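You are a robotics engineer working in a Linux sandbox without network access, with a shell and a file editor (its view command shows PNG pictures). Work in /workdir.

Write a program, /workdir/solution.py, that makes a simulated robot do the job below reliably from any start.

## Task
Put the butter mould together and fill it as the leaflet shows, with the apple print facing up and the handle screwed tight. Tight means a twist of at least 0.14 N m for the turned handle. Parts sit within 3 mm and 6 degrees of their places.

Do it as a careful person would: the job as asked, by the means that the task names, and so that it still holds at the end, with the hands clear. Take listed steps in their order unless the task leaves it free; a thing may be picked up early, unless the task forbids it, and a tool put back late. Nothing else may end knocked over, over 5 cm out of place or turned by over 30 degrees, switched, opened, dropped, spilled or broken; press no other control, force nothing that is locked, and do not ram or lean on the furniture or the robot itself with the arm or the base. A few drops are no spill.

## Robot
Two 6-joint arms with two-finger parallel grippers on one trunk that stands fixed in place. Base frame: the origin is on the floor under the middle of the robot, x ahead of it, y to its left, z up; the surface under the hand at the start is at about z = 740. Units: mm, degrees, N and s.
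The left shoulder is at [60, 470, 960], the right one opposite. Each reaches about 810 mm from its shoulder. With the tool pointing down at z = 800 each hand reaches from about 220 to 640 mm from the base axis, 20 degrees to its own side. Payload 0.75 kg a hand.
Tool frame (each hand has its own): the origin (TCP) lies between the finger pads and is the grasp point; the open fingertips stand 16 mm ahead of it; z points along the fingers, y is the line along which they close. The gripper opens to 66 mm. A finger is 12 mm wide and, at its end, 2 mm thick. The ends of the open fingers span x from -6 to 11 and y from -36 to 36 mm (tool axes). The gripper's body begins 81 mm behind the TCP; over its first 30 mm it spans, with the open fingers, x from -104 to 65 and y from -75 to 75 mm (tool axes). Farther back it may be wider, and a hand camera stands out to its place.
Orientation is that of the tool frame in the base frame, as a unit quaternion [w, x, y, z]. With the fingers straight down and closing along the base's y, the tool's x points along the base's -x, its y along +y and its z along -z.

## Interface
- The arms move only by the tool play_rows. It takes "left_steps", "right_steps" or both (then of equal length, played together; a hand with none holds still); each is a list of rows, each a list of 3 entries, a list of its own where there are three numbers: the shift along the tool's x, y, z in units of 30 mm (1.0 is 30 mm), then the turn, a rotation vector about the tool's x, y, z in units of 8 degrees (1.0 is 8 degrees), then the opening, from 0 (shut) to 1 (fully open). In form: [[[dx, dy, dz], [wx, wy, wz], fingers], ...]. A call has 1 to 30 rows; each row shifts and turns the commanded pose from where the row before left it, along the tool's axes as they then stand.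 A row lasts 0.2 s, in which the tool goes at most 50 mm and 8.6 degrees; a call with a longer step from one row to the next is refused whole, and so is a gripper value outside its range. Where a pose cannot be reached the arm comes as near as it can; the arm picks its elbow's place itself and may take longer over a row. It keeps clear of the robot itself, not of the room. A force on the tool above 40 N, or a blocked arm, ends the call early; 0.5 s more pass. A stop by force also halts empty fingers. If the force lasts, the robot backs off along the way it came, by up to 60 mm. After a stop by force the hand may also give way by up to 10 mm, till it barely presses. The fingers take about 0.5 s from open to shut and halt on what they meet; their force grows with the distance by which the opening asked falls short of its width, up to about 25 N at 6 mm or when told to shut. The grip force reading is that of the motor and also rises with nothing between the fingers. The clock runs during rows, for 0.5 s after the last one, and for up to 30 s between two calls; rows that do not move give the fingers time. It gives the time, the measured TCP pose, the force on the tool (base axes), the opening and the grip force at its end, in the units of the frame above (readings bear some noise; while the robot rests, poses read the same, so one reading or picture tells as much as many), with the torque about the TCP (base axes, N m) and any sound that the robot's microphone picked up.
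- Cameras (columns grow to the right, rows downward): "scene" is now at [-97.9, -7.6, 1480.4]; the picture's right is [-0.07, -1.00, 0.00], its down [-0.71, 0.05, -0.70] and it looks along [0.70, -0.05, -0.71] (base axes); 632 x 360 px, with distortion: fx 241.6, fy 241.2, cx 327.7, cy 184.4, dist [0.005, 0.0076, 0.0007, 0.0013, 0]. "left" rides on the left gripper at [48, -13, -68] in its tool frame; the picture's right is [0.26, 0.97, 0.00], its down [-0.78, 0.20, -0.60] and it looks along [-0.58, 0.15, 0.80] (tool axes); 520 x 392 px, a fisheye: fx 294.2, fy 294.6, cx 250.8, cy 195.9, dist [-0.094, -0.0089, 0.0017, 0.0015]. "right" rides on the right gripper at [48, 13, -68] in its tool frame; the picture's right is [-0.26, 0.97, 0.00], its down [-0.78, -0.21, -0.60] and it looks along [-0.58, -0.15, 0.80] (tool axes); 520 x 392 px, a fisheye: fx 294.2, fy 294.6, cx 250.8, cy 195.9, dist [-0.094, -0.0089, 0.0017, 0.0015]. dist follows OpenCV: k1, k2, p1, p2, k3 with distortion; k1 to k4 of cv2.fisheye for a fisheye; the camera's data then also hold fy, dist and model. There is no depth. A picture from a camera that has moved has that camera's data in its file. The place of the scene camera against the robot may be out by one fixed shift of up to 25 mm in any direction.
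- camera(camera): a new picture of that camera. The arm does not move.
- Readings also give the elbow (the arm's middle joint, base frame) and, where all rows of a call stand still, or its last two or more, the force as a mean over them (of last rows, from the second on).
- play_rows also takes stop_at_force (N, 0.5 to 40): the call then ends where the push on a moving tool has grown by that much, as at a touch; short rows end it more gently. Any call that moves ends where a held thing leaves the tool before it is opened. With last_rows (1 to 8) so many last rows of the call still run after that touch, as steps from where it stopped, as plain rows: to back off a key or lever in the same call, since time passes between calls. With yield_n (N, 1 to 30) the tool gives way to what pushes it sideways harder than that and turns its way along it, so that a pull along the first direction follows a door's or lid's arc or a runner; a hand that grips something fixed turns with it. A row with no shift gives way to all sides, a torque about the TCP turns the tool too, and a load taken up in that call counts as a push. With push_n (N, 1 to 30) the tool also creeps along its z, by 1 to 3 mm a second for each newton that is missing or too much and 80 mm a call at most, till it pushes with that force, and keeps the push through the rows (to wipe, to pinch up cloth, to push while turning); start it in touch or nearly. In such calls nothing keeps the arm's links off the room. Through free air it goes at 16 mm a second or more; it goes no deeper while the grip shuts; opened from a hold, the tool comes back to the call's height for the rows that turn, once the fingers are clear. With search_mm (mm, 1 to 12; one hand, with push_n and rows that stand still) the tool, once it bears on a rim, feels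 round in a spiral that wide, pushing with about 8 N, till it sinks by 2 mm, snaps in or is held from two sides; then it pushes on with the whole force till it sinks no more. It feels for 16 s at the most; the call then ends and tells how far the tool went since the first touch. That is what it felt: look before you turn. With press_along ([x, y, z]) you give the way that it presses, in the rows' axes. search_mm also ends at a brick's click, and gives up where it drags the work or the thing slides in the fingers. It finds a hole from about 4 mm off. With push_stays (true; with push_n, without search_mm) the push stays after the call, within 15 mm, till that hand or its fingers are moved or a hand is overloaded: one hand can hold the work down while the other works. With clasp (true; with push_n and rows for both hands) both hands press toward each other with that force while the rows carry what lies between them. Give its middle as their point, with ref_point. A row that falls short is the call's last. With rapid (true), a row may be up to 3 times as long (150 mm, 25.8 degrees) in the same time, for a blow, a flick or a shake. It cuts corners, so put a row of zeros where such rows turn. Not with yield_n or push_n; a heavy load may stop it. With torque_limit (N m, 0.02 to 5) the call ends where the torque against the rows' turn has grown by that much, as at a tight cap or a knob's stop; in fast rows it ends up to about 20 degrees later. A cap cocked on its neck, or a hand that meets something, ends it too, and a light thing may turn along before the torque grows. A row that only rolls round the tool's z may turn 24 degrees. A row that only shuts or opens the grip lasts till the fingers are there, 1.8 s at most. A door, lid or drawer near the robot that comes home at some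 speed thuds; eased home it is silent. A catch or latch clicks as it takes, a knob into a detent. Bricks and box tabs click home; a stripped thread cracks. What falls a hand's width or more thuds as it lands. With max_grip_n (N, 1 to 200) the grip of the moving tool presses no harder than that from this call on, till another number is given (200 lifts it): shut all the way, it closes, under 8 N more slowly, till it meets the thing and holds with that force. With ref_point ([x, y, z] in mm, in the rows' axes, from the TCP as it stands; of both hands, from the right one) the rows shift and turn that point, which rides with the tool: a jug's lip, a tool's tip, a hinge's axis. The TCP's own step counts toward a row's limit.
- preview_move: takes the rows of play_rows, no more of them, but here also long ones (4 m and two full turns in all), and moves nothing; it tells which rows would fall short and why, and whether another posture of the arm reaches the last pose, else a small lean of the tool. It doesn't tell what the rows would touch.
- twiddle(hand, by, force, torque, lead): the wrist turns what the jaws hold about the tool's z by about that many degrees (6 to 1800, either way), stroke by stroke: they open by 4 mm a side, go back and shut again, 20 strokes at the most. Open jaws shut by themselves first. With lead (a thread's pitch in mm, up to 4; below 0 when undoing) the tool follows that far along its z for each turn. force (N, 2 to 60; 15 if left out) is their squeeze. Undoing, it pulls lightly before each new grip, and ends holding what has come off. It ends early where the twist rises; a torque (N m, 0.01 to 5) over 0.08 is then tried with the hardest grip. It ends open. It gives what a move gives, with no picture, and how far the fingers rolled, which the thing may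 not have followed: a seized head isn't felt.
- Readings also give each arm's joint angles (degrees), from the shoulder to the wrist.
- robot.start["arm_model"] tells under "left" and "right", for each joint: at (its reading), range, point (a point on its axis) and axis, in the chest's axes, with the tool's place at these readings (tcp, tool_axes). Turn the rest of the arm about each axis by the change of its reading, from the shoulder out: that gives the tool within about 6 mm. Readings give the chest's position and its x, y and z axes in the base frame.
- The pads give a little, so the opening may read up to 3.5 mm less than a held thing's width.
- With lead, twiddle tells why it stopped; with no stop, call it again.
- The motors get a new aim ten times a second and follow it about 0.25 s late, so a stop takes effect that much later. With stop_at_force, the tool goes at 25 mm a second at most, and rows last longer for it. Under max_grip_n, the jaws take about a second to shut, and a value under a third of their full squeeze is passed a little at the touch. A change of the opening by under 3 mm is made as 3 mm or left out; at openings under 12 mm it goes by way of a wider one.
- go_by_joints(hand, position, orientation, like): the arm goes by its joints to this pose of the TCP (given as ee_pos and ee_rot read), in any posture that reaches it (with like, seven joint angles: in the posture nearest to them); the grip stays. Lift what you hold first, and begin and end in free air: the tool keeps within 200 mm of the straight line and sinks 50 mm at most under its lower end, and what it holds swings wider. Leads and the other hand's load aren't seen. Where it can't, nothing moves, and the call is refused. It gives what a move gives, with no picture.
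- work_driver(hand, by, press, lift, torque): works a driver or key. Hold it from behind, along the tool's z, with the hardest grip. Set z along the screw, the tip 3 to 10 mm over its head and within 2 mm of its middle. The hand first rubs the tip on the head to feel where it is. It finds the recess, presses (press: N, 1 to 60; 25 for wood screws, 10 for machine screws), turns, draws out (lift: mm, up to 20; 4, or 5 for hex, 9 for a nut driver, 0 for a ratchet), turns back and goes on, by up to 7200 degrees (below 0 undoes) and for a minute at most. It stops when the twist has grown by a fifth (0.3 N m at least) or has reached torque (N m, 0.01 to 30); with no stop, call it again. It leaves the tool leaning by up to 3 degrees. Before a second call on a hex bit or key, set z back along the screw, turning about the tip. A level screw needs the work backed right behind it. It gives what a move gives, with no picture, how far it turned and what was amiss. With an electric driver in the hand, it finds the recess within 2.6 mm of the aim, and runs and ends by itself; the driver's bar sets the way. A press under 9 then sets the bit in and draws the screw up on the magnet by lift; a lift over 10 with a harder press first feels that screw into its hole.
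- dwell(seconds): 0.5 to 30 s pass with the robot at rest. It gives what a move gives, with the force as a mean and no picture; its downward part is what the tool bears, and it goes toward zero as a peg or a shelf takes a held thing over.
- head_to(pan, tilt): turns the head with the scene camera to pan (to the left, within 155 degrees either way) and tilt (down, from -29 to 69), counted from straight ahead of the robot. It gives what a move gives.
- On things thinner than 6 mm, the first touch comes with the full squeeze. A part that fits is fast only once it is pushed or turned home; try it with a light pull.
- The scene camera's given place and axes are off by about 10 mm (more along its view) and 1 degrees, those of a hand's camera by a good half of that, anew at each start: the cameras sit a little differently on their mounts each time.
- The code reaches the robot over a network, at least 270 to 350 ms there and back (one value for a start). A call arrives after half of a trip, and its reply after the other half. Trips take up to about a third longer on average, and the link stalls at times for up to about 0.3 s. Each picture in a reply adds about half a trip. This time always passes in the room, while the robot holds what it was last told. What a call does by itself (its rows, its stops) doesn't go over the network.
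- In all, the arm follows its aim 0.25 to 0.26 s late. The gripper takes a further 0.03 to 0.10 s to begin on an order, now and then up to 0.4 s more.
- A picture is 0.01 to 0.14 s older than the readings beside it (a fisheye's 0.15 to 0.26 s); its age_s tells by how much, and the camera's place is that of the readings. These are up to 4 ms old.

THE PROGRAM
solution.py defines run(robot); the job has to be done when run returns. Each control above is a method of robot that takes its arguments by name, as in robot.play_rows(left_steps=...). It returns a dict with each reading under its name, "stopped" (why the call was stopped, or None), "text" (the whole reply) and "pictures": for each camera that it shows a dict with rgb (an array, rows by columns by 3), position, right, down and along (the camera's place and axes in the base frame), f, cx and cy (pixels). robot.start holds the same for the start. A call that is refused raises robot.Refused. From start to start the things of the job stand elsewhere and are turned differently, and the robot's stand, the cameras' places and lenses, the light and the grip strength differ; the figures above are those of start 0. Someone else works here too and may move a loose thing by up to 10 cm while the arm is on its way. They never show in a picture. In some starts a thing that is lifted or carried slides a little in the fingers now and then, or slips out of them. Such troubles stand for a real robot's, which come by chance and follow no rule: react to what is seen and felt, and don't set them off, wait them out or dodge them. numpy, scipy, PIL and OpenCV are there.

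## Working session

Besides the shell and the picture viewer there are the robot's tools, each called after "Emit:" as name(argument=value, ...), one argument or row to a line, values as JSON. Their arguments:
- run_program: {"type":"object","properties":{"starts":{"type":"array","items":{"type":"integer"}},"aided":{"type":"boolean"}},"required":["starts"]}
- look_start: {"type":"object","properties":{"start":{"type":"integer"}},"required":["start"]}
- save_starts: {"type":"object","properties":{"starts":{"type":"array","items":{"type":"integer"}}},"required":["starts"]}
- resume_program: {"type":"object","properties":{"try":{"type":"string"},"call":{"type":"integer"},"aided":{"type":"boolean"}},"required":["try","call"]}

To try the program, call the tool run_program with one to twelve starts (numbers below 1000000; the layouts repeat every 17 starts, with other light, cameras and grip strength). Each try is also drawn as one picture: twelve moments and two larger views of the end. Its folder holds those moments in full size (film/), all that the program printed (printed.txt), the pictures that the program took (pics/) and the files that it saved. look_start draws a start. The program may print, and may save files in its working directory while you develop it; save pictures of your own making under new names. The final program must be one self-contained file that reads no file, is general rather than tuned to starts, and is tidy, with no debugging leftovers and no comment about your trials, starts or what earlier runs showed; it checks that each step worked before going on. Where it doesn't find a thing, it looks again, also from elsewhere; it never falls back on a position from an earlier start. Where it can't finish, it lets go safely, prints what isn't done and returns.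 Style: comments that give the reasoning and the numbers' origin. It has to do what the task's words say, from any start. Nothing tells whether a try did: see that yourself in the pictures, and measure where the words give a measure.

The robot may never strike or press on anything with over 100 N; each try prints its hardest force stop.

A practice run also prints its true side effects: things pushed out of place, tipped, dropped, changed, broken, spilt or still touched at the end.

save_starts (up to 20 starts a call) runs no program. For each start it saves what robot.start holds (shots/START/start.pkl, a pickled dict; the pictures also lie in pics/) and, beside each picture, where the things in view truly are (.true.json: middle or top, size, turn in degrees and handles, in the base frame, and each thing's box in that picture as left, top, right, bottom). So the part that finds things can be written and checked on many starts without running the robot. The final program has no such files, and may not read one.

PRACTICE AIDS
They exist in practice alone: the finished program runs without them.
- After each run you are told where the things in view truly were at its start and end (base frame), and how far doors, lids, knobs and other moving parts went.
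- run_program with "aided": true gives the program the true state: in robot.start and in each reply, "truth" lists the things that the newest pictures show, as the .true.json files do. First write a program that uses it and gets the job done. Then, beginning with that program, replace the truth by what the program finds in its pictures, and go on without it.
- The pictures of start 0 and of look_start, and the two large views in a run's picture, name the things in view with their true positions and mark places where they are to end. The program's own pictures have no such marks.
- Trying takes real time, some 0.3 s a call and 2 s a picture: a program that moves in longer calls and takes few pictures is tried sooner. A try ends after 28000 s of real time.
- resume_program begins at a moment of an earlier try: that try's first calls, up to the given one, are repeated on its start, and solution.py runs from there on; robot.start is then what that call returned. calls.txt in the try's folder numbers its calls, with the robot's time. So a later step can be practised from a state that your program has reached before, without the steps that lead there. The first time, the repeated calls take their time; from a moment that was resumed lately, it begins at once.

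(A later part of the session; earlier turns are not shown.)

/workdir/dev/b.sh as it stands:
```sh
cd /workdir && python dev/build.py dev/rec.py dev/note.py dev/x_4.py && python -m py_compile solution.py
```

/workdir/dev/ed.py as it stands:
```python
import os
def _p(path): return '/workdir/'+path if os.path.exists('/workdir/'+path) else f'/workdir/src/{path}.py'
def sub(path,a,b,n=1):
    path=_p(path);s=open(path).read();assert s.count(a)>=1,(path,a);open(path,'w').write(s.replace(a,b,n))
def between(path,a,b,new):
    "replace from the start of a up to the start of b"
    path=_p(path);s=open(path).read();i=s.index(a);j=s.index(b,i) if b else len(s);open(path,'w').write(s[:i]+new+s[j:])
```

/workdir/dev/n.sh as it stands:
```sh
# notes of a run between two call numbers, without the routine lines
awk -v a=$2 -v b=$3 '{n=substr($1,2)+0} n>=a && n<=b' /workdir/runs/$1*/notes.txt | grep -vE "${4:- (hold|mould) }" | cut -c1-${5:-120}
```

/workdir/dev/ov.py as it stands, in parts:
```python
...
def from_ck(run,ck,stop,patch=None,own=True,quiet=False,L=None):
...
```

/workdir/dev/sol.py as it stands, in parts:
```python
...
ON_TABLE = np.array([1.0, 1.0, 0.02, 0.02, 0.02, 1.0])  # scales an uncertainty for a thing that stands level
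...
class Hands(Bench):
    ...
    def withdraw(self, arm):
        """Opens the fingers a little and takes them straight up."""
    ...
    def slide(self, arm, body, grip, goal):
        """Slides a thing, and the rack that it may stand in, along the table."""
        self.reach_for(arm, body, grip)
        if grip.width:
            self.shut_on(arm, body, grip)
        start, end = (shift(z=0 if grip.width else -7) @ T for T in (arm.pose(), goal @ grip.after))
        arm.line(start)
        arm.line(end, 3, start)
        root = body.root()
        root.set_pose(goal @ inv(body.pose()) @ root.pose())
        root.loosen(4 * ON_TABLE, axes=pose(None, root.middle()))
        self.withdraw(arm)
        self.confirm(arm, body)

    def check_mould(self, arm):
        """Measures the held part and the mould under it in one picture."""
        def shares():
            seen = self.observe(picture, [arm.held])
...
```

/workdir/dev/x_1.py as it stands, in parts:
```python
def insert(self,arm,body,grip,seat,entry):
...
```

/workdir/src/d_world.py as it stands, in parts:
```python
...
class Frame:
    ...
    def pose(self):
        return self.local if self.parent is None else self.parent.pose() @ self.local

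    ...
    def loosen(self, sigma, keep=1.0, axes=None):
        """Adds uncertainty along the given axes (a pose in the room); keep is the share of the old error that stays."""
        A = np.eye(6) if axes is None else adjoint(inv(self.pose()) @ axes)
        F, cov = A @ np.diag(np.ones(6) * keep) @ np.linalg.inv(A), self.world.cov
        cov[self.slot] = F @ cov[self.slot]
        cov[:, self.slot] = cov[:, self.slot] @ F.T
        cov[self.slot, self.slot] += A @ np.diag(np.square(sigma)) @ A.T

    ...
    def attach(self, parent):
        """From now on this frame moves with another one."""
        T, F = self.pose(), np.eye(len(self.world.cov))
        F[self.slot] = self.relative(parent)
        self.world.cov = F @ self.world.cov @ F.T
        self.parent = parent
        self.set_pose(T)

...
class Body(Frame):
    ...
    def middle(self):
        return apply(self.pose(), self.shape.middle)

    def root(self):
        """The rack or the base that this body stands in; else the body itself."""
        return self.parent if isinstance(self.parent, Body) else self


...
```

Emit:
run_program(
  starts=[52,57,70,73,75,63,67,69],
)

```text
start 52: the program ran to its end; ended at 1921 s after 607 calls; force stops 0; side effects: none; picture: runs/039_start52/film.png
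truly, at the start (base frame, mm): mould base middle [437.0, 31.0, 756.0], turned 19.0 degrees; apple print board middle [381.0, 293.0, 746.0], turned 98.0 degrees; grooved side middle [500.0, 330.0, 786.0], turned -105.0 degrees; end board middle [594.0, -162.0, 781.0], turned 22.0 degrees; mould clamp middle [596.0, 86.0, 759.0], turned 178.0 degrees; grooved side middle [554.0, 315.0, 786.0], turned 75.0 degrees; end board middle [642.0, -142.0, 781.0], turned 22.0 degrees; mould clamp middle [246.0, -109.0, 759.0], turned 134.0 degrees; butter block middle [740.0, -382.0, 762.0], turned -139.0 degrees; pressing board middle [394.0, 482.0, 755.0], turned -42.0 degrees; turned handle middle [364.0, -219.0, 757.0], turned -16.0 degrees; butter slate middle [445.0, -170.0, 743.0], turned -90.0 degrees; short rack middle [618.0, -152.0, 750.0], turned -68.0 degrees; long rack middle [527.0, 322.0, 750.0], turned -105.0 degrees
truly, at the end (base frame, mm): mould base middle [334.0, 24.0, 756.0], turned -14.0 degrees; grooved side middle [325.0, -11.0, 792.0], turned -15.0 degrees; end board middle [279.0, 37.0, 797.0], turned -15.0 degrees; mould clamp middle [407.0, 4.0, 824.0], turned 165.0 degrees; grooved side middle [344.0, 58.0, 792.0], turned 165.0 degrees; end board middle [390.0, 9.0, 797.0], turned -14.0 degrees; mould clamp middle [263.0, 42.0, 824.0], turned 165.0 degrees; pressing board middle [335.0, 23.0, 835.0], turned -17.0 degrees; turned handle middle [335.0, 23.0, 857.0], turned 163.0 degrees
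[153] TROUBLE stopped in row 5 (left hand): the held thing left the tool; the commanded pose is now the measured one
[237] TROUBLE the end has moved out of reach
[303] STRAIGHTEN left
The mould is put together and filled, and its handle is tight.

start 57: the program ran to its end; ended at 1666 s after 515 calls; force stops 0; side effects: none; picture: runs/039_start57/film.png
truly, at the start (base frame, mm): mould base middle [460.0, -33.0, 756.0], turned 32.0 degrees; apple print board middle [253.0, 92.0, 746.0], turned 127.0 degrees; grooved side middle [593.0, 198.0, 786.0], turned -95.0 degrees; end board middle [549.0, -265.0, 781.0], turned 7.0 degrees; mould clamp middle [657.0, -200.0, 759.0], turned -178.0 degrees; grooved side middle [648.0, 193.0, 786.0], turned 85.0 degrees; end board middle [600.0, -259.0, 781.0], turned 7.0 degrees; mould clamp middle [284.0, -337.0, 759.0], turned 25.0 degrees; butter block middle [363.0, -214.0, 767.0], turned 160.0 degrees; pressing board middle [297.0, 314.0, 755.0], turned 173.0 degrees; turned handle middle [606.0, -398.0, 757.0], turned 176.0 degrees; butter slate middle [437.0, -258.0, 743.0], turned -81.0 degrees; short rack middle [574.0, -262.0, 750.0], turned -83.0 degrees; long rack middle [620.0, 196.0, 750.0], turned -95.0 degrees
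truly, at the end (base frame, mm): mould base middle [379.0, -35.0, 756.0], turned 134.0 degrees; apple print board middle [379.0, -35.0, 770.0], turned 134.0 degrees; grooved side middle [353.0, -59.0, 792.0], turned -46.0 degrees; end board middle [340.0, 7.0, 797.0], turned 133.0 degrees; mould clamp middle [328.0, 18.0, 824.0], turned 134.0 degrees; grooved side middle [405.0, -10.0, 792.0], turned 134.0 degrees; end board middle [419.0, -76.0, 797.0], turned -47.0 degrees; mould clamp middle [430.0, -89.0, 824.0], turned 134.0 degrees; butter block middle [381.0, -35.0, 798.0], turned -46.0 degrees; pressing board middle [378.0, -34.0, 835.0], turned -48.0 degrees; turned handle middle [378.0, -34.0, 857.0], turned -53.0 degrees
[149] AGAIN side [-4.7 0.9 5.1 -0.0 3.4 0.2]
The mould is put together and filled, and its handle is tight.

start 70: the program ran to its end; ended at 1669 s after 518 calls; force stops 0; side effects: none; picture: runs/039_start70/film.png
truly, at the start (base frame, mm): mould base middle [552.0, 33.0, 756.0], turned -169.0 degrees; apple print board middle [331.0, 20.0, 746.0], turned 58.0 degrees; grooved side middle [542.0, 339.0, 786.0], turned -66.0 degrees; end board middle [548.0, -178.0, 781.0], turned 3.0 degrees; mould clamp middle [662.0, -231.0, 759.0], turned 15.0 degrees; grooved side middle [592.0, 363.0, 786.0], turned 114.0 degrees; end board middle [600.0, -176.0, 781.0], turned 3.0 degrees; mould clamp middle [639.0, -389.0, 759.0], turned 39.0 degrees; butter block middle [362.0, -192.0, 766.0], turned 37.0 degrees; pressing board middle [402.0, 300.0, 755.0], turned 23.0 degrees; turned handle middle [537.0, -388.0, 757.0], turned -117.0 degrees; butter slate middle [446.0, -161.0, 743.0], turned -75.0 degrees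; short rack middle [574.0, -177.0, 750.0], turned -87.0 degrees
truly, at the end (base frame, mm): mould base middle [342.0, -4.0, 756.0], turned -178.0 degrees; grooved side middle [343.0, -40.0, 792.0], turned 2.0 degrees; end board middle [285.0, -6.0, 797.0], turned -178.0 degrees; mould clamp middle [417.0, -2.0, 824.0], turned 2.0 degrees; grooved side middle [341.0, 32.0, 792.0], turned -178.0 degrees; end board middle [399.0, -3.0, 797.0], turned 2.0 degrees; mould clamp middle [268.0, -6.0, 824.0], turned -178.0 degrees; pressing board middle [342.0, -4.0, 835.0], turned 180.0 degrees; turned handle middle [342.0, -4.0, 857.0], turned 6.0 degrees
[332] AGAIN clamp [0.7 1.4 6.8 0.7 -0.3 -0.1]
[342] AGAIN clamp [1.0 1.1 7.0 0.4 -0.4 -0.2]
The mould is put together and filled, and its handle is tight.

start 73: the program ran to its end; ended at 1830 s after 553 calls; force stops 0; side effects: none; picture: runs/039_start73/film.png
truly, at the start (base frame, mm): mould base middle [434.0, 87.0, 756.0], turned 129.0 degrees; apple print board middle [656.0, 431.0, 746.0], turned 88.0 degrees; grooved side middle [533.0, 359.0, 786.0], turned -95.0 degrees; end board middle [541.0, -102.0, 781.0], turned -7.0 degrees; mould clamp middle [725.0, -333.0, 759.0], turned -173.0 degrees; grooved side middle [589.0, 354.0, 786.0], turned 85.0 degrees; end board middle [592.0, -108.0, 781.0], turned -7.0 degrees; mould clamp middle [586.0, -230.0, 759.0], turned 153.0 degrees; butter block middle [440.0, -175.0, 769.0], turned -142.0 degrees; pressing board middle [305.0, 395.0, 755.0], turned -15.0 degrees; turned handle middle [457.0, -315.0, 757.0], turned 68.0 degrees; butter slate middle [452.0, -131.0, 743.0], turned -79.0 degrees; short rack middle [566.0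, -105.0, 750.0], turned -97.0 degrees
truly, at the end (base frame, mm): mould base middle [303.0, -39.0, 756.0], turned 106.0 degrees; grooved side middle [337.0, -30.0, 792.0], turned 106.0 degrees; end board middle [317.0, -95.0, 797.0], turned -75.0 degrees; mould clamp middle [322.0, -111.0, 824.0], turned -74.0 degrees; grooved side middle [268.0, -49.0, 792.0], turned -74.0 degrees; end board middle [287.0, 15.0, 797.0], turned -75.0 degrees; mould clamp middle [282.0, 31.0, 824.0], turned 106.0 degrees; butter block middle [303.0, -38.0, 798.0], turned 106.0 degrees; pressing board middle [302.0, -41.0, 835.0], turned -76.0 degrees; turned handle middle [302.0, -41.0, 857.0], turned 105.0 degrees
[153] AGAIN side [3.1 0.8 4.9 0.1 -3.1 0.2]
[193] AGAIN side [-3.0 -1.2 4.9 -0.1 3.1 -0.1]
The mould is put together and filled, and its handle is tight.

start 75: the program ran to its end; ended at 1827 s after 558 calls; force stops 0; side effects: none; picture: runs/039_start75/film.png
truly, at the start (base frame, mm): mould base middle [457.0, 144.0, 756.0], turned -99.0 degrees; apple print board middle [321.0, 310.0, 746.0], turned -87.0 degrees; grooved side middle [573.0, 309.0, 786.0], turned -90.0 degrees; end board middle [563.0, -101.0, 781.0], turned 7.0 degrees; mould clamp middle [603.0, 51.0, 759.0], turned -168.0 degrees; grooved side middle [629.0, 308.0, 786.0], turned 90.0 degrees; end board middle [614.0, -95.0, 781.0], turned 7.0 degrees; mould clamp middle [711.0, -225.0, 759.0], turned -119.0 degrees; butter block middle [433.0, -209.0, 762.0], turned -80.0 degrees; pressing board middle [728.0, 398.0, 755.0], turned 18.0 degrees; turned handle middle [449.0, -316.0, 757.0], turned 92.0 degrees; butter slate middle [445.0, -70.0, 743.0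], turned -90.0 degrees; short rack middle [588.0, -98.0, 750.0], turned -83.0 degrees
truly, at the end (base frame, mm): mould base middle [307.0, -39.0, 756.0], turned -105.0 degrees; grooved side middle [272.0, -29.0, 792.0], turned -105.0 degrees; end board middle [293.0, -93.0, 797.0], turned -105.0 degrees; mould clamp middle [326.0, 33.0, 824.0], turned -105.0 degrees; grooved side middle [341.0, -48.0, 792.0], turned 75.0 degrees; end board middle [322.0, 17.0, 797.0], turned -105.0 degrees; mould clamp middle [288.0, -109.0, 824.0], turned 75.0 degrees; pressing board middle [307.0, -38.0, 835.0], turned -107.0 degrees; turned handle middle [307.0, -38.0, 857.0], turned -101.0 degrees
[62] TROUBLE the base is not where it was
[147] AGAIN side [-0.6 -0.7 4.6 -0.6 2.0 0.9]
[212] TROUBLE the end has moved out of reach
[347] AGAIN clamp [-1.0 -1.7 6.1 -0.4 0.6 0.1]
The mould is put together and filled, and its handle is tight.

start 63: the program ran to its end; ended at 1742 s after 538 calls; force stops 0; side effects: none; picture: runs/039_start63/film.png
truly, at the start (base frame, mm): mould base middle [487.0, 41.0, 756.0], turned -92.0 degrees; apple print board middle [339.0, 181.0, 746.0], turned 78.0 degrees; grooved side middle [570.0, 269.0, 786.0], turned -57.0 degrees; end board middle [630.0, -121.0, 781.0], turned -12.0 degrees; mould clamp middle [386.0, -363.0, 759.0], turned 138.0 degrees; grooved side middle [617.0, 299.0, 786.0], turned 123.0 degrees; end board middle [681.0, -132.0, 781.0], turned -12.0 degrees; mould clamp middle [633.0, 48.0, 759.0], turned -72.0 degrees; butter block middle [311.0, 13.0, 762.0], turned -157.0 degrees; pressing board middle [423.0, 414.0, 755.0], turned 84.0 degrees; turned handle middle [576.0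, -290.0, 757.0], turned 105.0 degrees; butter slate middle [445.0, -170.0, 743.0], turned -90.0 degrees; short rack middle [655.0, -127.0, 750.0], turned -102.0 degrees
truly, at the end (base frame, mm): mould base middle [338.0, -3.0, 756.0], turned -1.0 degrees; grooved side middle [337.0, -39.0, 792.0], turned -1.0 degrees; end board middle [281.0, -2.0, 797.0], turned -1.0 degrees; mould clamp middle [413.0, -4.0, 824.0], turned -1.0 degrees; grooved side middle [339.0, 33.0, 792.0], turned 179.0 degrees; end board middle [395.0, -4.0, 797.0], turned -1.0 degrees; mould clamp middle [264.0, -1.0, 824.0], turned 179.0 degrees; pressing board middle [338.0, -2.0, 835.0], turned 177.0 degrees; turned handle middle [338.0, -2.0, 857.0], turned 5.0 degrees
[101] TROUBLE the print is not where it was
[109] LOST print
The mould is put together and filled, and its handle is tight.

start 67: the program ran to its end; ended at 1847 s after 580 calls; force stops 0; side effects: none; picture: runs/039_start67/film.png
truly, at the start (base frame, mm): mould base middle [360.0, 108.0, 756.0], turned -65.0 degrees; apple print board middle [593.0, 12.0, 746.0], turned 72.0 degrees; grooved side middle [594.0, 250.0, 786.0], turned -86.0 degrees; end board middle [563.0, -192.0, 781.0], turned 3.0 degrees; mould clamp middle [664.0, -153.0, 759.0], turned 176.0 degrees; grooved side middle [650.0, 254.0, 786.0], turned 94.0 degrees; end board middle [614.0, -189.0, 781.0], turned 3.0 degrees; mould clamp middle [638.0, -308.0, 759.0], turned -122.0 degrees; butter block middle [376.0, -377.0, 762.0], turned -62.0 degrees; pressing board middle [491.0, 482.0, 755.0], turned -158.0 degrees; turned handle middle [485.0, -333.0, 757.0], turned 123.0 degrees; butter slate middle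 [445.0, -170.0, 743.0], turned -90.0 degrees; short rack middle [589.0, -190.0, 750.0], turned -87.0 degrees; long rack middle [622.0, 252.0, 750.0], turned -86.0 degrees
truly, at the end (base frame, mm): mould base middle [320.0, -9.0, 756.0], turned -59.0 degrees; grooved side middle [289.0, -27.0, 792.0], turned -60.0 degrees; end board middle [349.0, -58.0, 797.0], turned 120.0 degrees; mould clamp middle [282.0, 55.0, 824.0], turned -60.0 degrees; grooved side middle [351.0, 9.0, 792.0], turned 120.0 degrees; end board middle [291.0, 40.0, 797.0], turned -59.0 degrees; mould clamp middle [357.0, -72.0, 824.0], turned -60.0 degrees; pressing board middle [320.0, -9.0, 835.0], turned 118.0 degrees; turned handle middle [320.0, -9.0, 857.0], turned -60.0 degrees
[71] TROUBLE stopped in row 9 (left hand): the held thing left the tool; the commanded pose is now the measured one
[120] TROUBLE the print is not where it was
[128] LOST print
[170] TROUBLE stopped in row 3 (left hand): the held thing left the tool; the commanded pose is now the measured one
[178] LOST long rack
[202] AGAIN side [-3.1 -0.4 4.6 -0.1 2.8 -0.0]
[246] AGAIN side [2.5 0.5 4.5 0.2 -2.7 -0.0]
The mould is put together and filled, and its handle is tight.

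start 69: the program ran to its end; ended at 1812 s after 570 calls; force stops 0; side effects: none; picture: runs/039_start69/film.png
truly, at the start (base frame, mm): mould base middle [437.0, 31.0, 756.0], turned 19.0 degrees; apple print board middle [381.0, 293.0, 746.0], turned 98.0 degrees; grooved side middle [500.0, 330.0, 786.0], turned -105.0 degrees; end board middle [594.0, -162.0, 781.0], turned 22.0 degrees; mould clamp middle [596.0, 86.0, 759.0], turned 178.0 degrees; grooved side middle [554.0, 315.0, 786.0], turned 75.0 degrees; end board middle [642.0, -142.0, 781.0], turned 22.0 degrees; mould clamp middle [246.0, -109.0, 759.0], turned 134.0 degrees; butter block middle [740.0, -382.0, 762.0], turned -139.0 degrees; pressing board middle [394.0, 482.0, 755.0], turned -42.0 degrees; turned handle middle [364.0, -219.0, 757.0], turned -16.0 degrees; butter slate middle [445.0, -170.0, 743.0], turned -90.0 degrees; short rack middle [618.0, -152.0, 750.0], turned -68.0 degrees; long rack middle [527.0, 322.0, 750.0], turned -105.0 degrees
truly, at the end (base frame, mm): mould base middle [336.0, 12.0, 756.0], turned -31.0 degrees; apple print board middle [336.0, 12.0, 770.0], turned -31.0 degrees; grooved side middle [318.0, -19.0, 792.0], turned -31.0 degrees; end board middle [385.0, -17.0, 797.0], turned -31.0 degrees; mould clamp middle [399.0, -26.0, 824.0], turned 149.0 degrees; grooved side middle [355.0, 42.0, 792.0], turned 149.0 degrees; end board middle [287.0, 41.0, 797.0], turned -30.0 degrees; mould clamp middle [272.0, 50.0, 824.0], turned -31.0 degrees; butter block middle [337.0, 12.0, 798.0], turned -31.0 degrees; pressing board middle [336.0, 12.0, 835.0], turned 147.0 degrees; turned handle middle [336.0, 12.0, 857.0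], turned -34.0 degrees
[178] TROUBLE the end has moved out of reach
[224] AGAIN end [-0.2 -11.1 62.9 -9.6 0.2 -0.0]
[340] TROUBLE stopped in row 14 (right hand): the held thing left the tool; the commanded pose is now the measured one
[405] TROUBLE stopped in row 5 (left hand): the held thing left the tool; the commanded pose is now the measured one
The mould is put together and filled, and its handle is tight.
```

```bash
cd /workdir/dev; sh n.sh 039_start52 215 275 'xxx' 150 | grep -v " mould \| hold " | head -50; echo; sh n.sh 039_start75 205 250 'xxx' 150 | grep -v " mould \| hold " | head -30
```

```text
[215] confirm end 0.82 [-2.5 1.2 0.7 0.0 -0.5 0.1]
[218] confirm end 0.81 [0.3 0.3 0.7 -0.0 -0.0 0.0]
[221] at grip [1.5 0.2 -1.7 -0.0 0.1 -0.0]
[230] gripped 8.8 33.2
[235] confirm end 0.82 [-0.6 2.9 0.5 -0.0 -0.3 0.3]
[235] plan end 5.86 right [0.0 4.7 58.6 110.4 -110.4 29.6] 0
[235] nearer end 5.86 inf slide None
[237] confirm end 0.84 [2.0 -11.1 0.9 2.3 -2.0 -0.5]
[237] TROUBLE the end has moved out of reach
[245] plan end inf None
[245] nearer end inf 7.89 slide right [-3.3 9.4 -0.0 0.0 0.0 0.0] 0
[247] confirm end 0.87 [-0.7 -0.0 0.7 -0.0 -0.2 -0.3]
[250] confirm end 0.86 [-0.0 0.1 0.2 -0.0 0.0 -0.1]
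[254] at grip [0.2 -1.1 2.0 0.1 -0.2 -0.1]
[255] gripped 8.8 33.2
[260] confirm end 0.82 [-1.1 -2.5 0.4 -0.0 0.0 -0.6]
[260] plan end 5.86 right [0.0 8.4 61.7 104.1 104.1 -37.9] 0
[260] nearer end 5.86 inf slide None
[263] confirm end 0.96 [1.0 5.9 4.0 -0.7 0.2 0.6]
[268] confirm end 0.98 [0.1 0.2 -1.1 -0.1 0.4 0.1]
[269] at grip [-0.8 -0.9 0.4 0.2 -0.0 -0.2]

[205] gripped 9.0 33.1
[210] confirm end 0.79 [0.4 5.8 1.3 0.1 0.7 -0.4]
[210] plan end 0.6 right [0.0 4.8 59.1 113.4 -113.4 25.1] 0
[212] confirm end 0.88 [3.5 -11.1 1.8 4.0 -3.0 1.4]
[212] TROUBLE the end has moved out of reach
[220] plan end 1.56 right [-0.0 -1.6 61.7 104.1 104.1 -37.9] 0
[222] confirm end 0.9 [-1.9 -4.4 0.0 -5.8 2.6 -0.7]
[226] confirm end 0.82 [0.9 -0.4 -1.1 -0.5 0.0 0.1]
[227] at grip [-1.2 0.8 -0.8 0.0 -0.1 -0.1]
[228] gripped 9.0 33.2
[233] wait [3.2 2.3 93.2 -1.0 -0.8 -0.8]
[238] hover [1.5 -1.8 78.6 -0.2 -0.5 -0.2]
[240] hover [0.8 -0.6 71.4 -0.0 -0.3 0.0]
[241] down 62 [0.3 0.1 62.1 -0.2 0.0 0.1] [-0.9 -0.1 -1.1]
[242] down 53 [1.1 -1.5 54.7 -0.0 -0.1 -0.1] [-0.3 -7.2 -1.8]
[243] down 44 [-0.4 0.3 44.7 0.0 -0.1 -0.0] [-1.1 -3.2 -0.9]
[244] down 32 [1.5 -0.2 33.5 -0.1 -0.1 -0.2] [1.1 3.6 0.4]
[245] down 20 [0.0 0.0 17.1 0.0 0.1 -0.3] [-1.3 -6.2 -2.0]
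[246] down 15 [0.4 -0.2 13.8 -0.0 -0.1 0.0] [-1.7 -6.8 -1.6]
[247] end [-0.3 -0.1 13.3 0.1 0.1 0.1]
[250] seated end 0.71 [-0.3 -0.3 1.0 -0.1 0.5 0.4] [0, 0]
[250] plan end 0.28 right [-0.0 -4.6 59.8 -119.3 -119.3 -15.7] 0
```

```bash
cd /workdir/dev && sh n.sh 039_start69 160 240 'xxx' 150 | grep -v " mould " | head -70
```

```text
[162] at grip [-1.1 0.6 2.2 -0.1 0.0 -0.1]
[171] gripped 8.8 27.1
[176] confirm end 0.78 [0.9 0.9 0.8 -0.0 0.0 -0.3]
[176] plan end 7.84 right [0.0 7.0 66.6 110.4 -110.4 29.6] 0
[176] nearer end 7.84 inf slide None
[178] confirm end 0.88 [-1.8 -10.5 0.5 1.8 -0.1 -2.1]
[178] TROUBLE the end has moved out of reach
[186] plan end 6.58 right [0.0 8.6 62.0 107.3 107.3 -33.8] 0
[186] nearer end 6.58 inf slide None
[188] confirm end 0.81 [-0.4 -0.5 1.5 -0.1 -0.3 -0.1]
[193] confirm end 0.84 [1.0 0.4 -0.4 0.1 0.1 0.1]
[197] at grip [-3.6 -0.8 -3.7 0.1 -0.2 -0.3]
[200] confirm end 0.86 [0.5 -0.2 0.5 -0.0 -0.1 -0.0]
[203] at grip [0.3 0.2 -0.4 -0.1 0.0 0.1]
[204] gripped 8.8 33.1
[206] hold 0.98 [-0.1 0.2 -0.3 0.4 1.1 -0.3]
[209] hold 0.96 [-0.2 0.1 -0.2 0.2 1.1 -0.3]
[209] wait [-3.3 5.4 89.4 -0.0 1.0 0.3]
[212] hold 0.95 [-1.8 0.1 -3.3 0.0 -1.3 -0.3]
[212] hover [-0.9 2.0 74.4 2.2 0.4 -0.1]
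[217] hold 0.92 [-3.4 -0.0 -5.7 0.6 -3.4 -0.1]
[217] hover [-0.3 3.3 66.6 2.3 -0.1 0.3]
[221] hold 0.93 [-3.0 0.0 -6.2 0.7 -3.3 -0.0]
[221] hover [0.3 -0.2 70.8 0.1 -0.0 0.5]
[222] down 62 [-0.8 -3.0 67.4 -0.8 -0.0 0.0] [1.8 3.2 2.1]
[223] down 53 [0.2 -4.6 61.6 -1.2 0.1 -0.2] [0.2 2.0 2.8]
[224] hold 0.92 [-4.7 0.1 -5.9 0.6 5.1 -0.1]
[224] end [-0.2 -11.1 62.9 -9.6 0.2 -0.0]
[224] AGAIN end [-0.2 -11.1 62.9 -9.6 0.2 -0.0]
[226] hold 0.89 [-4.6 0.2 -6.0 0.5 5.2 -0.2]
[226] wait [-1.0 -13.8 81.3 -9.9 0.5 -0.3]
[230] hold 0.95 [-4.7 0.2 -6.0 0.7 5.2 -0.1]
[230] hover [-0.2 -1.0 78.2 0.0 0.0 -0.3]
[233] hold 0.88 [-4.7 0.2 -6.0 0.7 5.1 -0.1]
[233] hover [0.6 0.6 70.4 0.2 -0.0 0.1]
[234] down 62 [-0.5 0.2 61.4 -0.0 0.1 -0.2] [1.1 3.6 0.1]
[235] down 53 [-0.2 1.4 52.8 0.2 0.0 -0.3] [-0.6 -1.6 0.3]
[236] down 44 [-0.6 0.1 45.3 0.1 -0.0 -0.1] [0.5 1.7 0.2]
[237] down 32 [0.1 -0.5 32.6 -0.2 -0.1 -0.2] [0.2 1.9 -0.1]
[238] down 20 [-0.1 -0.3 22.0 -0.1 -0.0 -0.3] [0.1 3.3 0.0]
[239] down 15 [0.4 -1.0 16.1 -0.2 0.0 0.3] [1.5 3.8 -0.7]
[240] hold 0.91 [-4.7 0.2 -5.8 0.7 5.2 -0.1]
[240] end [0.4 0.5 15.9 -0.2 -0.0 0.1]
```

```bash
cd /workdir/dev && for r in 033 034 035 036 037 038 039; do for d in ../runs/${r}_*; do awk -v d=$(basename $d) '/ plan | nearer |confirm /{k=$3} /left the tool|slipped out/{print d, $1, k}' $d/notes.txt; done; done; cat ../src/d_world.py | head -150
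```

```text
034_start32 [70] butter
034_start32 [371] butter
034_start33 [148] side
034_start34 [87] base
036_start44 [118] print
038_start51 [69] butter
038_start57 [182] side
038_start59 [128] print
039_start52 [153] side
039_start67 [71] base
039_start67 [170] side
039_start69 [340] butter
039_start69 [405] press
# ----------------------------------------------------------------- estimator
# The arms read several degrees off, and the fits leave about a millimetre of play. So one Kalman
# filter carries everything that is uncertain: each arm's joint offsets, each camera's mount and
# each part's pose, as a tree of frames. Every picture corrects all of them together.

class Frame:
    """A pose relative to a parent frame (None: the room), with six uncertain numbers."""

    def __init__(self, world, parent, local, sigma):
        self.world, self.parent, self.local = world, parent, local
        self.slot = slice(len(world.cov), len(world.cov) + 6)
        world.frames.append(self)
        world.cov = np.pad(world.cov, (0, 6))
        world.cov[self.slot, self.slot] = np.diag(np.square(sigma))

    def pose(self):
        return self.local if self.parent is None else self.parent.pose() @ self.local

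    def own_motion(self):
        return adjoint(self.pose())

    def motion(self):
        """How this frame moves in the room with each of the filter's numbers."""
        G = np.zeros((6, len(self.world.cov))) if self.parent is None else self.parent.motion()
        G[:, self.slot] = self.own_motion()
        return G

    def relative(self, other):
        """How this frame moves against another (None: the room), in its own axes."""
        return adjoint(inv(self.pose())) @ (self.motion() - (0 if other is None else other.motion()))

    def correct(self, x):
        self.local = self.local @ step(x)

    def loosen(self, sigma, keep=1.0, axes=None):
        """Adds uncertainty along the given axes (a pose in the room); keep is the share of the old error that stays."""
        A = np.eye(6) if axes is None else adjoint(inv(self.pose()) @ axes)
        F, cov = A @ np.diag(np.ones(6) * keep) @ np.linalg.inv(A), self.world.cov
        cov[self.slot] = F @ cov[self.slot]
        cov[:, self.slot] = cov[:, self.slot] @ F.T
        cov[self.slot, self.slot] += A @ np.diag(np.square(sigma)) @ A.T

    def set_pose(self, T):
        self.local = T if self.parent is None else inv(self.parent.pose()) @ T

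    def attach(self, parent):
        """From now on this frame moves with another one."""
        T, F = self.pose(), np.eye(len(self.world.cov))
        F[self.slot] = self.relative(parent)
        self.world.cov = F @ self.world.cov @ F.T
        self.parent = parent
        self.set_pose(T)

    def rides_on(self, other):
        return self is other or (self.parent is not None and self.parent.rides_on(other))

    def group(self):
        """The bodies that move with this frame, itself first if it is one."""
        return sorted((b for b in self.world.bodies if b.rides_on(self)), key=lambda b: b is not self)


class Joints(Frame):
    """The end of an arm; its uncertain numbers are the offsets of the six joint readings."""

    def __init__(self, world, parent, side, q):
        super().__init__(world, parent, chain(side, q)[0], [1.0, 0.8, 0.8, 2.5, 2.5, 2.5])
        self.side, self.q, self.offset = side, q, np.zeros(6)

    def own_motion(self):
        _, points, axes = chain(self.side, self.q + self.offset)
        return adjoint(self.parent.pose()) @ np.vstack([np.radians(np.cross(points, axes)).T, axes.T])

    def correct(self, x):
        self.offset = self.offset + x
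        self.local = chain(self.side, self.q + self.offset)[0]


class Body(Frame):
    def __init__(self, world, kind, parent, local, sigma):
        super().__init__(world, parent, local, sigma)
        self.kind, self.home, self.lean = kind, self.pose(), 0
        world.bodies.append(self)

    @property
    def shape(self):
        held = self.parent is not None and not isinstance(self.parent, Body)
        return SHAPES["held butter" if held and self.kind == "butter" else self.kind]

    def tilt(self, lean):
        """How a board's pose changes as it tips about one edge of its foot."""
        return shift(z=0.09 * abs(lean)) @ (turn(x=lean) if self.kind == "side" else turn(y=lean))

    def set_lean(self, lean):
        self.local, self.lean = self.local @ inv(self.tilt(self.lean)) @ self.tilt(lean), lean

    def upright(self):
        """The pose without the lean, which is where shutting fingers bring a board."""
        return self.pose() @ inv(self.tilt(self.lean))

    def tumbled(self):
        return self.upright()[2, 2] < 0.97

    def middle(self):
        return apply(self.pose(), self.shape.middle)

    def root(self):
        """The rack or the base that this body stands in; else the body itself."""
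        return self.parent if isinstance(self.parent, Body) else self


class Linkage:
    """The frames of one arm: its foot, its joints, the tool and the camera on it."""

    # The cameras' nominal mounts, from the poses that come with their pictures.
    MOUNT = {"left": (47.362, -12.531, -67.542, -31.157, -23.953, 72.406),
             "right": (47.593, 12.637, -68.495, -25.668, -33.379, 100.801)}
    DRIFT = np.array([0.7, 0.7, 0.7, 0.17, 0.17, 0.17])  # what fixed joint offsets leave unexplained

    def __init__(self, world, side, q):
        self.world, self.side, self.width = world, side, 66.0
        self.foot = Frame(world, None, np.eye(4), [9.0, 3.0, 2.5, 0.25, 0.35, 0.1])
        self.joints = Joints(world, self.foot, side, q)
        self.tool = Frame(world, self.joints, np.eye(4), self.DRIFT)
        self.camera = Frame(world, self.tool, step(self.MOUNT[side]), [5, 5, 5, 0.4, 0.4, 0.4])
        world.arms.append(self)

    @property
    def q(self):
        return self.joints.q

    @property
    def other(self):
        return self.world.arms[self is self.world.arms[0]]

    def moved_to(self, q):
        """Takes new joint readings. The unexplained part of the error is forgotten over some 25 degrees of travel."""
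        keep = np.exp(-np.linalg.norm((q - self.q) * [1, 1, 1, 0.5, 0.5, 0.5]) / 25 - 0.01)
        self.joints.q = q
        self.joints.correct(np.zeros(6))
        self.tool.local = step(keep * unstep(self.tool.local))
        self.tool.loosen(self.DRIFT * np.sqrt(1 - keep ** 2), keep)

    def joints_for(self, T):
        """The readings at which the tool truly has pose T (or each pose of a stack)."""
        return solve_joints(self.side, inv(self.foot.local) @ T @ inv(self.tool.local)) - self.joints.offset

    def pose_at(self, q):
        """The tool's true pose at the readings q."""
        return self.foot.local @ chain(self.side, q + self.joints.offset)[0] @ self.tool.local
awk: fatal: cannot open file `../runs/035_start29/notes.txt' for reading: No such file or directory
awk: fatal: cannot open file `../runs/035_start30/notes.txt' for reading: No such file or directory
awk: fatal: cannot open file `../runs/035_start32/notes.txt' for reading: No such file or directory
awk: fatal: cannot open file `../runs/035_start33/notes.txt' for reading: No such file or directory
```

```bash
cd /workdir/dev && for d in ../runs/03[3-9]_*; do [ -f $d/notes.txt ] && awk -v d=$(basename $d) '/ nearer (end|side) .* slide (left|right)/{s=$0;n=0;k=$3;on=1;next} on&&/gripped/{g=1} on&&g&&/ confirm /{n++; if(n==1)a=$0; if(n==2){print d, s; print "      ",a; print "      ",$0;on=0;g=0}} / plan /&&!g{on=0}' $d/notes.txt; done | cut -c1-130 | sed 's/ 0.0 0.0 0.0 / /; s/nearer //; s/confirm //' | paste - - - | tr -s ' \t' | cut -c1-200
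```

```text
033_start24 [165] end 5.1 3.22 slide right [-34.6 -5.8 -0.2 0.1 0.0 -23.0] 0	 [181] end 0.83 [1.5 -2.2 1.1 0.0 -0.3 -0.3]	 [183] end 0.83 [1.0 -3.0 1.2 -0.1 0.3 0.7]
033_start35 [195] end inf 3.82 slide right [-3.5 9.4 -0.0 0.0 -0.0 -0.0] 0	 [197] end 0.83 [-0.2 1.1 0.6 0.1 -0.4 -0.1]	 [200] end 0.9 [0.1 -0.6 0.5 -0.1 0.1 0.0]
033_start35 [220] end inf 3.88 slide right [-3.5 9.4 -0.0 0.0 -0.0 -0.0] 0	 [222] end 0.85 [-0.1 0.1 0.1 -0.0 -0.1 -0.1]	 [227] end 0.92 [-0.1 -0.1 0.2 -0.0 0.1 0.0]
033_start35 [245] end inf 3.87 slide right [-3.5 9.4 -0.0 0.0 -0.0 -0.0] 0	 [247] end 0.84 [-0.1 0.3 0.1 0.1 -0.2 -0.0]	 [250] end 0.91 [-0.1 0.1 0.0]
033_start40 [106] side inf 2.07 slide left [0.7 -20.4 -0.0 0.0 -0.0 23.0] 0	 [121] side 0.78 [-0.1 0.5 0.8 0.6 -0.1 -0.7]	 [123] side 0.85 [-5.2 -0.1 1.5 0.0 0.1 -0.7]
034_start26 [181] end inf 3.02 slide right [-13.2 -32.1 0.0 -0.0 0.0 -12.0] 0	 [195] end 0.77 [0.0 1.4 0.7 0.0 0.0 -0.1]	 [197] end 0.85 [0.2 -19.5 1.2 1.2 0.7 1.1]
034_start27 [190] end inf 5.24 slide right [-33.6 -15.5 0.3 -0.1 0.0 -12.0] -15	 [213] end 0.85 [-0.0 0.4 0.5 0.2 0.4 -0.1]	 [215] end 0.93 [0.2 -12.5 -0.1 0.5 -0.1 -1.8]
034_start29 [219] end inf 5.83 slide right [-18.2 -11.0 -0.1 0.1 0.0 -12.0] 0	 [235] end 0.8 [1.0 -2.6 0.8 0.0 0.5 0.0]	 [237] end 0.76 [1.3 -4.3 2.7 -0.2 0.3 0.6]
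034_start30 [209] end inf 1.64 slide right [-37.7 6.8 -0.2 0.1 -0.0 -23.0] 0	 [222] end 0.83 [0.8 -1.0 0.8 -0.1 -0.3 -0.0]	 [224] end 0.86 [-0.7 -2.0 1.1 -0.1 1.1 0.4]
034_start34 [148] side inf 1.67 slide left [-1.7 -36.5 -0.0 -0.0 -0.0 23.0] 0	 [164] side 0.83 [1.0 -1.1 0.0 -0.7 0.0 -0.7]	 [166] side 0.89 [0.1 -0.7 1.0 -1.3 0.1 0.2]
036_start41 [200] end 5.05 3.32 slide right [-37.5 15.3 -0.3 0.2 0.0 -23.0] 0	 [215] end 0.8 [0.4 -1.8 1.0 0.0 -0.3 0.1]	 [217] end 0.85 [-0.1 0.1 1.3 0.0 1.4 0.0]
036_start43 [189] end inf 3.0 slide right [-12.1 -32.6 -0.0 0.0 0.0 -12.0] 0	 [208] end 0.81 [-2.5 2.2 0.7 0.0 -0.0 -0.1]	 [210] end 0.88 [0.9 -10.7 0.7 0.5 0.3 1.7]
036_start46 [190] end inf 5.66 slide right [-18.3 -11.0 -0.1 0.0 0.0 -12.0] 0	 [207] end 0.84 [1.8 -2.0 1.2 -0.0 0.3 -0.3]	 [209] end 0.76 [1.2 -3.2 2.6 -0.0 -0.4 0.6]
037_start47 [304] end inf 1.61 slide right [-37.5 5.9 -0.1 0.0 0.0 -23.0] 0	 [320] end 0.88 [-0.4 -0.5 0.7 0.0 -0.2 0.1]	 [322] end 0.87 [0.1 -0.0 0.8 0.0 0.8 -0.1]
038_start51 [161] side inf 1.71 slide left [20.3 -36.9 -0.0 -0.0 -0.0 23.0] 0	 [175] side 0.7 [-3.7 -3.2 -0.5 -0.3 0.0 -0.3]	 [177] side 0.87 [0.7 -0.7 0.1 -0.8 -0.0 -0.5]
038_start52 [170] end inf 6.56 slide right [-39.0 -0.4 -0.1 0.0 0.0 -12.0] -25	 [195] end 0.81 [-0.9 -0.4 0.5 -0.0 -0.1 -0.0]	 [197] end 0.9 [0.8 -15.7 -0.2 -0.1 -0.6 0.1]
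038_start57 [121] side 4.27 1.94 slide left [-21.9 -20.7 0.0 -0.0 0.1 23.0] 0	 [137] side 0.79 [1.2 -3.8 0.2 -0.3 -0.1 -1.3]	 [139] side 0.83 [0.2 -0.3 0.2 -0.1 -0.0 -0.1]
038_start58 [176] end 4.92 3.19 slide right [-35.0 -4.7 -0.0 0.0 0.0 -23.0] 0	 [193] end 0.8 [-0.6 0.3 0.9 0.0 0.1 -0.1]	 [195] end 0.85 [0.1 -3.9 1.8 0.6 1.0 0.9]
038_start60 [183] end 3.64 3.0 slide right [-12.9 -32.2 0.0 -0.0 0.0 -12.0] 0	 [202] end 0.8 [-3.6 1.3 0.8 0.0 0.0 0.3]	 [204] end 0.87 [1.5 -11.2 0.7 1.1 -0.5 1.8]
039_start52 [211] end inf 6.26 slide right [-39.0 -0.5 -0.2 0.1 0.0 -12.0] -25	 [235] end 0.82 [-0.6 2.9 0.5 -0.0 -0.3 0.3]	 [237] end 0.84 [2.0 -11.1 0.9 2.3 -2.0 -0.5]
039_start52 [245] end inf 7.89 slide right [-3.3 9.4 -0.0 0.0 0.0 0.0] 0	 [260] end 0.82 [-1.1 -2.5 0.4 -0.0 0.0 -0.6]	 [263] end 0.96 [1.0 5.9 4.0 -0.7 0.2 0.6]
039_start57 [109] side inf 2.01 slide left [0.0 -20.2 0.1 0.0 0.1 23.0] 0	 [122] side 0.81 [-0.2 -0.5 0.3 -0.1 -0.1 -1.0]	 [124] side 0.81 [0.9 0.7 -0.6 0.2 -0.2 -0.6]
039_start63 [201] end inf 5.9 slide right [-12.7 -32.3 -0.1 0.1 -0.0 -12.0] 0	 [217] end 0.76 [-0.7 2.0 0.8 -0.0 -0.8 0.2]	 [219] end 0.8 [1.5 -10.0 2.2 -0.2 0.4 1.7]
039_start69 [153] end inf 6.49 slide right [-38.9 -0.1 -0.2 0.1 0.0 -12.0] -25	 [176] end 0.78 [0.9 0.9 0.8 -0.0 0.0 -0.3]	 [178] end 0.88 [-1.8 -10.5 0.5 1.8 -0.1 -2.1]
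039_start75 [191] end 5.15 3.43 slide right [-34.4 -6.3 -0.0 0.0 0.0 -23.0] 0	 [210] end 0.79 [0.4 5.8 1.3 0.1 0.7 -0.4]	 [212] end 0.88 [3.5 -11.1 1.8 4.0 -3.0 1.4]
```

```bash
cd /workdir && python - <<'EOF'
import sys;sys.path.insert(0,'/workdir/dev')
from ed import *
sub('h_job','''        root.loosen(4 * ON_TABLE, axes=pose(None, root.middle()))
        self.withdraw(arm)
''','''        root.loosen(4 * ON_TABLE, axes=pose(None, root.middle()))
        if "rack" in root.kind:  # the board may have slipped along its slot and left the rack behind
            body.attach(None)
            root.loosen([9, 0, 0, 0, 0, 0])
            body.attach(root)
        self.withdraw(arm)
''')
EOF
sh dev/b.sh; cd dev; for x in "039_start75 212" "039_start52 237" "039_start63 219" "039_start69 178"; do timeout 500 python ov.py $x 0.85 new v 2>&1 | tail -4 | cut -c1-170; done; tail -n +150 ../src/d_world.py
```

```text
[210] plan end 0.6 right [0.0 4.8 59.1 113.4 -113.4 25.1] 0
[212] confirm end 0.88 [3.5 -11.1 1.8 4.0 -3.0 1.4]
[212] TROUBLE the end has moved out of reach
[235] plan end 5.86 right [0.0 4.7 58.6 110.4 -110.4 29.6] 0
[235] nearer end 5.86 inf slide None
[237] confirm end 0.84 [2.0 -11.1 0.9 2.3 -2.0 -0.5]
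[237] TROUBLE the end has moved out of reach
[217] plan end 2.08 right [-0.0 -1.6 61.7 104.1 104.1 -37.9] 0
[219] confirm end 0.8 [1.5 -10.0 2.2 -0.2 0.4 1.7]
[176] plan end 7.84 right [0.0 7.0 66.6 110.4 -110.4 29.6] 0
[176] nearer end 7.84 inf slide None
[178] confirm end 0.88 [-1.8 -10.5 0.5 1.8 -0.1 -2.1]
[178] TROUBLE the end has moved out of reach

    def hulls(self):
        """The arm as convex clouds of points in the room."""
        T, points = self.tool.pose(), chain(self.side, self.q)[1]
        palm = np.array([(x, y, z) for x in (-60, 0, 70) for y in (-75, 0, 75) for z in (-81, -130)])
        ball = 55 * np.vstack([np.eye(3), -np.eye(3)])
        links = [(points[0], points[2]), (points[2], points[3]), (points[3], apply(T, (0, 0, -120)))]
        return ([apply(T, h) for h in Fingers(self.width).hulls()],
                [apply(T, palm)] + [(np.linspace(a, b, 5)[:, None] + ball).reshape(-1, 3) for a, b in links])


class World:
    def __init__(self):
        self.cov, self.frames, self.bodies, self.arms = np.zeros((0, 0)), [], [], []
        self.random = np.random.default_rng(0)
        self.scene_camera, self.handled = None, collections.Counter()  # how often each kind of part was picked up
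        self.lost = {}  # for each kind, the pose in which a part was last known
        # Maps: the table's top, where nothing unknown stands on it, and how high unknown things may be.
        self.top, self.free, self.relief = np.ones(GRID.shape[:2], bool), np.zeros(GRID.shape[:2], bool), np.zeros(GRID.shape[:2])

    def save(self):
        return self.cov.copy(), list(self.bodies), [(f, dict(f.__dict__)) for f in self.frames]

    def restore(self, saved):
        self.cov, self.bodies, self.frames = saved[0].copy(), list(saved[1]), [f for f, _ in saved[2]]
        for frame, state in saved[2]:
            frame.__dict__.update(state)

    def camera_of(self, picture):
        """The picture's camera, with its arm set back to where it was at the time."""
        if picture.arm is None:
            return self.scene_camera
        if not np.array_equal(picture.arm.q, picture.joints):
            picture.arm.moved_to(picture.joints)
        return picture.arm.camera

    @contextlib.contextmanager
    def reviewing(self):
        """Old pictures set the arms back; this brings them up to date afterwards."""
        now = [arm.q for arm in self.arms]
        yield
        for arm, q in zip(self.arms, now):
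            arm.moved_to(q)

    def mask_robot(self, picture):
        to_camera, mask = inv(self.camera_of(picture).pose()), picture.blocked.astype(np.uint8)
        for arm in self.arms:
            fingers, rest = arm.hulls()
            for hull in fingers if arm is picture.arm else fingers + rest:
                P = apply(to_camera, hull)
                P = P[P[:, 2] > -0.2 * np.linalg.norm(P, axis=1)] if arm is picture.arm else P[P[:, 2] > 20]
                if len(P) > 2:
                    cv2.fillConvexPoly(mask, cv2.convexHull(picture.project(P).round().astype(np.int32)), 1)
        picture.blocked = cv2.dilate(mask, cv2.getStructuringElement(cv2.MORPH_ELLIPSE, (9, 9))) > 0

    def absorb(self, H, information, pull):
        """The Kalman update for a measurement of the six numbers H x, given in information form."""
        gain = self.cov @ H.T @ np.linalg.inv(np.eye(6) + information @ H @ self.cov @ H.T)
        x = gain @ pull
        cov = self.cov - gain @ information @ H @ self.cov
        self.cov = (cov + cov.T) / 2
        for frame in self.frames:
            frame.correct(x[frame.slot])

    def sighting(self, picture, shape, T, ignore=()):
        """What the picture should show of a shape at T (camera's axes), among the known bodies."""
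        to_camera, others = inv(self.camera_of(picture).pose()), [(shape, T)]
        here = apply(T, shape.middle)
        for body in self.bodies:
            U = to_camera @ body.pose()
            there = apply(U, body.shape.middle)
            apart = np.arccos(np.clip(unit(here) @ unit(there), -1, 1))
            if body not in ignore and apart < 1.6 * (shape.radius / np.linalg.norm(here) + body.shape.radius / np.linalg.norm(there)):
                others.append((body.shape, U))
        return Sighting(picture, shape, T, others)

    def unexplained(self, picture):
        """A map that is 1 where the picture shows neither the robot nor an edge of a known body."""
        to_camera, weights = inv(self.camera_of(picture).pose()), np.float32(~picture.blocked)
        for body in self.bodies:
            T = to_camera @ body.pose()
            seen = self.sighting(picture, body.shape, T, [body])
            ends = [picture.project(apply(T, seen.points + k * seen.along)) for k in (-0.6, 0.6)]
            cv2.polylines(weights, np.int32(np.stack(ends, 1).round()), False, 0.2, 4)
        return weights

    def match(self, picture, frame, sight, least=0.55, present=False):
        """Fits a frame's shape to the picture and, if it fits, corrects the filter.

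        sight(T) gives the Sighting for a pose; present says that the thing is known to be in view.
        Returns the share of edges found; None if too little is in view.
        """
        camera = self.camera_of(picture)
        T, H = inv(camera.pose()) @ frame.pose(), frame.relative(camera)
        cov, seen = H @ self.cov @ H.T, sight(T)
        if len(seen.points) < 20:
            return None
        _, normal, J = seen.linearise(T)
        spread = np.sqrt(np.einsum("nij,jk,nik->n", J, cov, J).mean())  # in pixels
        # A search over 5 pixels and 3 mm wide can mistake one edge for another unless most of the shape is in view.
        wide = spread > 5 and np.trace(cov[:3, :3]) + np.trace(cov[3:, 3:]) * np.radians(seen.shape.radius / 2) ** 2 > 3 ** 2
        doubtful = wide and not present
        fits = [seen.refine(T, cov, np.zeros(6))] if spread < 12 or present else []
        if spread > 1.2 and (not doubtful or seen.in_view >= 0.5):
            for by_colour in (True, False) if present else (True,):
                x = seen.search(T, cov, self.random, by_colour)
                there = sight(T @ step(x))
                if len(there.points) >= 20:
                    fits.append(there.refine(T, cov, x))
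        if not fits:
            return None
        x, information, pull, share = max(fits, key=lambda fit: fit[3])
        if doubtful:
            if seen.in_view < 0.5 and share < 0.8:
                return None
            least = max(least, 0.7)
        if share >= least:
            self.absorb(H, information, pull)
            if np.abs(x).max() > 1.5:
                # A large correction is not linear in the filter's numbers: make the rest of it as well.
                H = frame.relative(camera)
                rest = unstep(inv(inv(camera.pose()) @ frame.pose()) @ T @ step(x))
                x = self.cov @ H.T @ np.linalg.solve(H @ self.cov @ H.T + 1e-6 * np.eye(6), rest)
                for f in self.frames:
                    f.correct(x[f.slot])
        return share if share >= least else 0.0 if seen.in_view > 0.25 else None

    def in_view(self, picture, body):
        seen = self.sighting(picture, body.shape, inv(self.camera_of(picture).pose()) @ body.pose(), [body])
        return len(seen.points) >= 30 and seen.in_view > 0.15 and np.linalg.norm(self.camera_of(picture).pose()[:3, 3] - body.middle()) < 330

    def see(self, picture, body, least=0.55, present=False):
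        return self.match(picture, body, lambda T: self.sighting(picture, body.shape, T, [body]), least, present)

    def follow(self, picture, body, suppose, guesses, enough, doubt=lambda: 0.0):
        """Matches a body that may have moved, trying suppose(guess) for each guess until the fit is good enough.
        guesses tells by how much better each one has to fit, and doubt() how much the outcome adds to that.
        Returns the share of edges found."""
        before, best = self.save(), (0.0, 0.0, None)
        for guess in sorted(guesses, key=guesses.get):
            suppose(guess)
            share = self.see(picture, body, 0.55 + 1.2 * guesses[guess], present=True) or 0.0
            if share - guesses[guess] - doubt() > best[0]:
                best = share - guesses[guess] - doubt(), share, self.save()
            self.restore(before)
            if best[1] >= enough:
                break
        self.restore(best[2] or before)
        return best[1]

    def observe(self, picture, skip=()):
        """Matches all bodies near enough to be measured, the largest in the picture first."""
        eye = self.camera_of(picture).pose()[:3, 3]
        size = {b: b.shape.radius / np.linalg.norm(b.middle() - eye) for b in self.bodies}
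        near = [b for b in self.bodies if np.linalg.norm(b.middle() - eye) < 520 and b not in skip]
        return {b: self.see(picture, b) for b in sorted(near, key=size.get, reverse=True)}
```

```bash
cd /workdir/dev && cat > fc.py <<'EOF'
"replay with the new code from a checkpoint: fc.py RUN ck stop"
from ov import *
from_ck(sys.argv[1],int(sys.argv[2]),int(sys.argv[3]),None,False,False)
EOF
for x in "039_start75 191 213" "039_start52 211 238" "039_start63 201 220" "039_start69 153 179" "039_start57 109 125"; do timeout 500 python fc.py $x 2>&1 | tail -4 | cut -c1-170; echo; done
```

```text
[205] gripped 9.0 33.1
[210] confirm end 0.79 [0.4 5.8 1.3 0.1 0.7 -0.4]
[210] plan end 0.84 right [0.0 4.7 58.6 110.4 -110.4 29.6] 0
[212] confirm end 0.86 [0.3 -1.2 0.9 -0.1 0.3 0.4]

[235] confirm end 0.82 [-0.6 2.9 0.5 -0.0 -0.3 0.3]
[235] plan end inf None
[235] nearer end inf 6.83 slide right [-1.7 -9.8 -0.0 -0.0 -0.0 -0.0] 0
[237] confirm end 0.91 [0.4 1.6 0.5 0.1 -0.1 -0.0]

[212] gripped 8.8 23.8
[217] confirm end 0.76 [-0.7 2.0 0.8 -0.0 -0.8 0.2]
[217] plan end 2.5 right [0.0 8.4 61.7 104.1 104.1 -37.9] 0
[219] confirm end 0.81 [0.9 0.9 1.9 0.3 0.6 1.7]

[176] confirm end 0.78 [0.9 0.9 0.8 -0.0 0.0 -0.3]
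[176] plan end inf None
[176] nearer end inf 7.14 slide right [-1.7 -9.9 -0.0 -0.0 -0.0 0.0] 0
[178] confirm end 0.91 [0.4 1.2 0.3 0.1 0.1 -0.0]

[117] gripped 11.2 26.1
[122] confirm side 0.81 [-0.2 -0.5 0.3 -0.1 -0.1 -1.0]
[122] plan side 0.57 left [21.1 -0.0 66.1 -175.7 0.0 39.0] 0
[124] confirm side 0.88 [0.7 0.7 0.9 -0.3 -0.0 -0.4]
```

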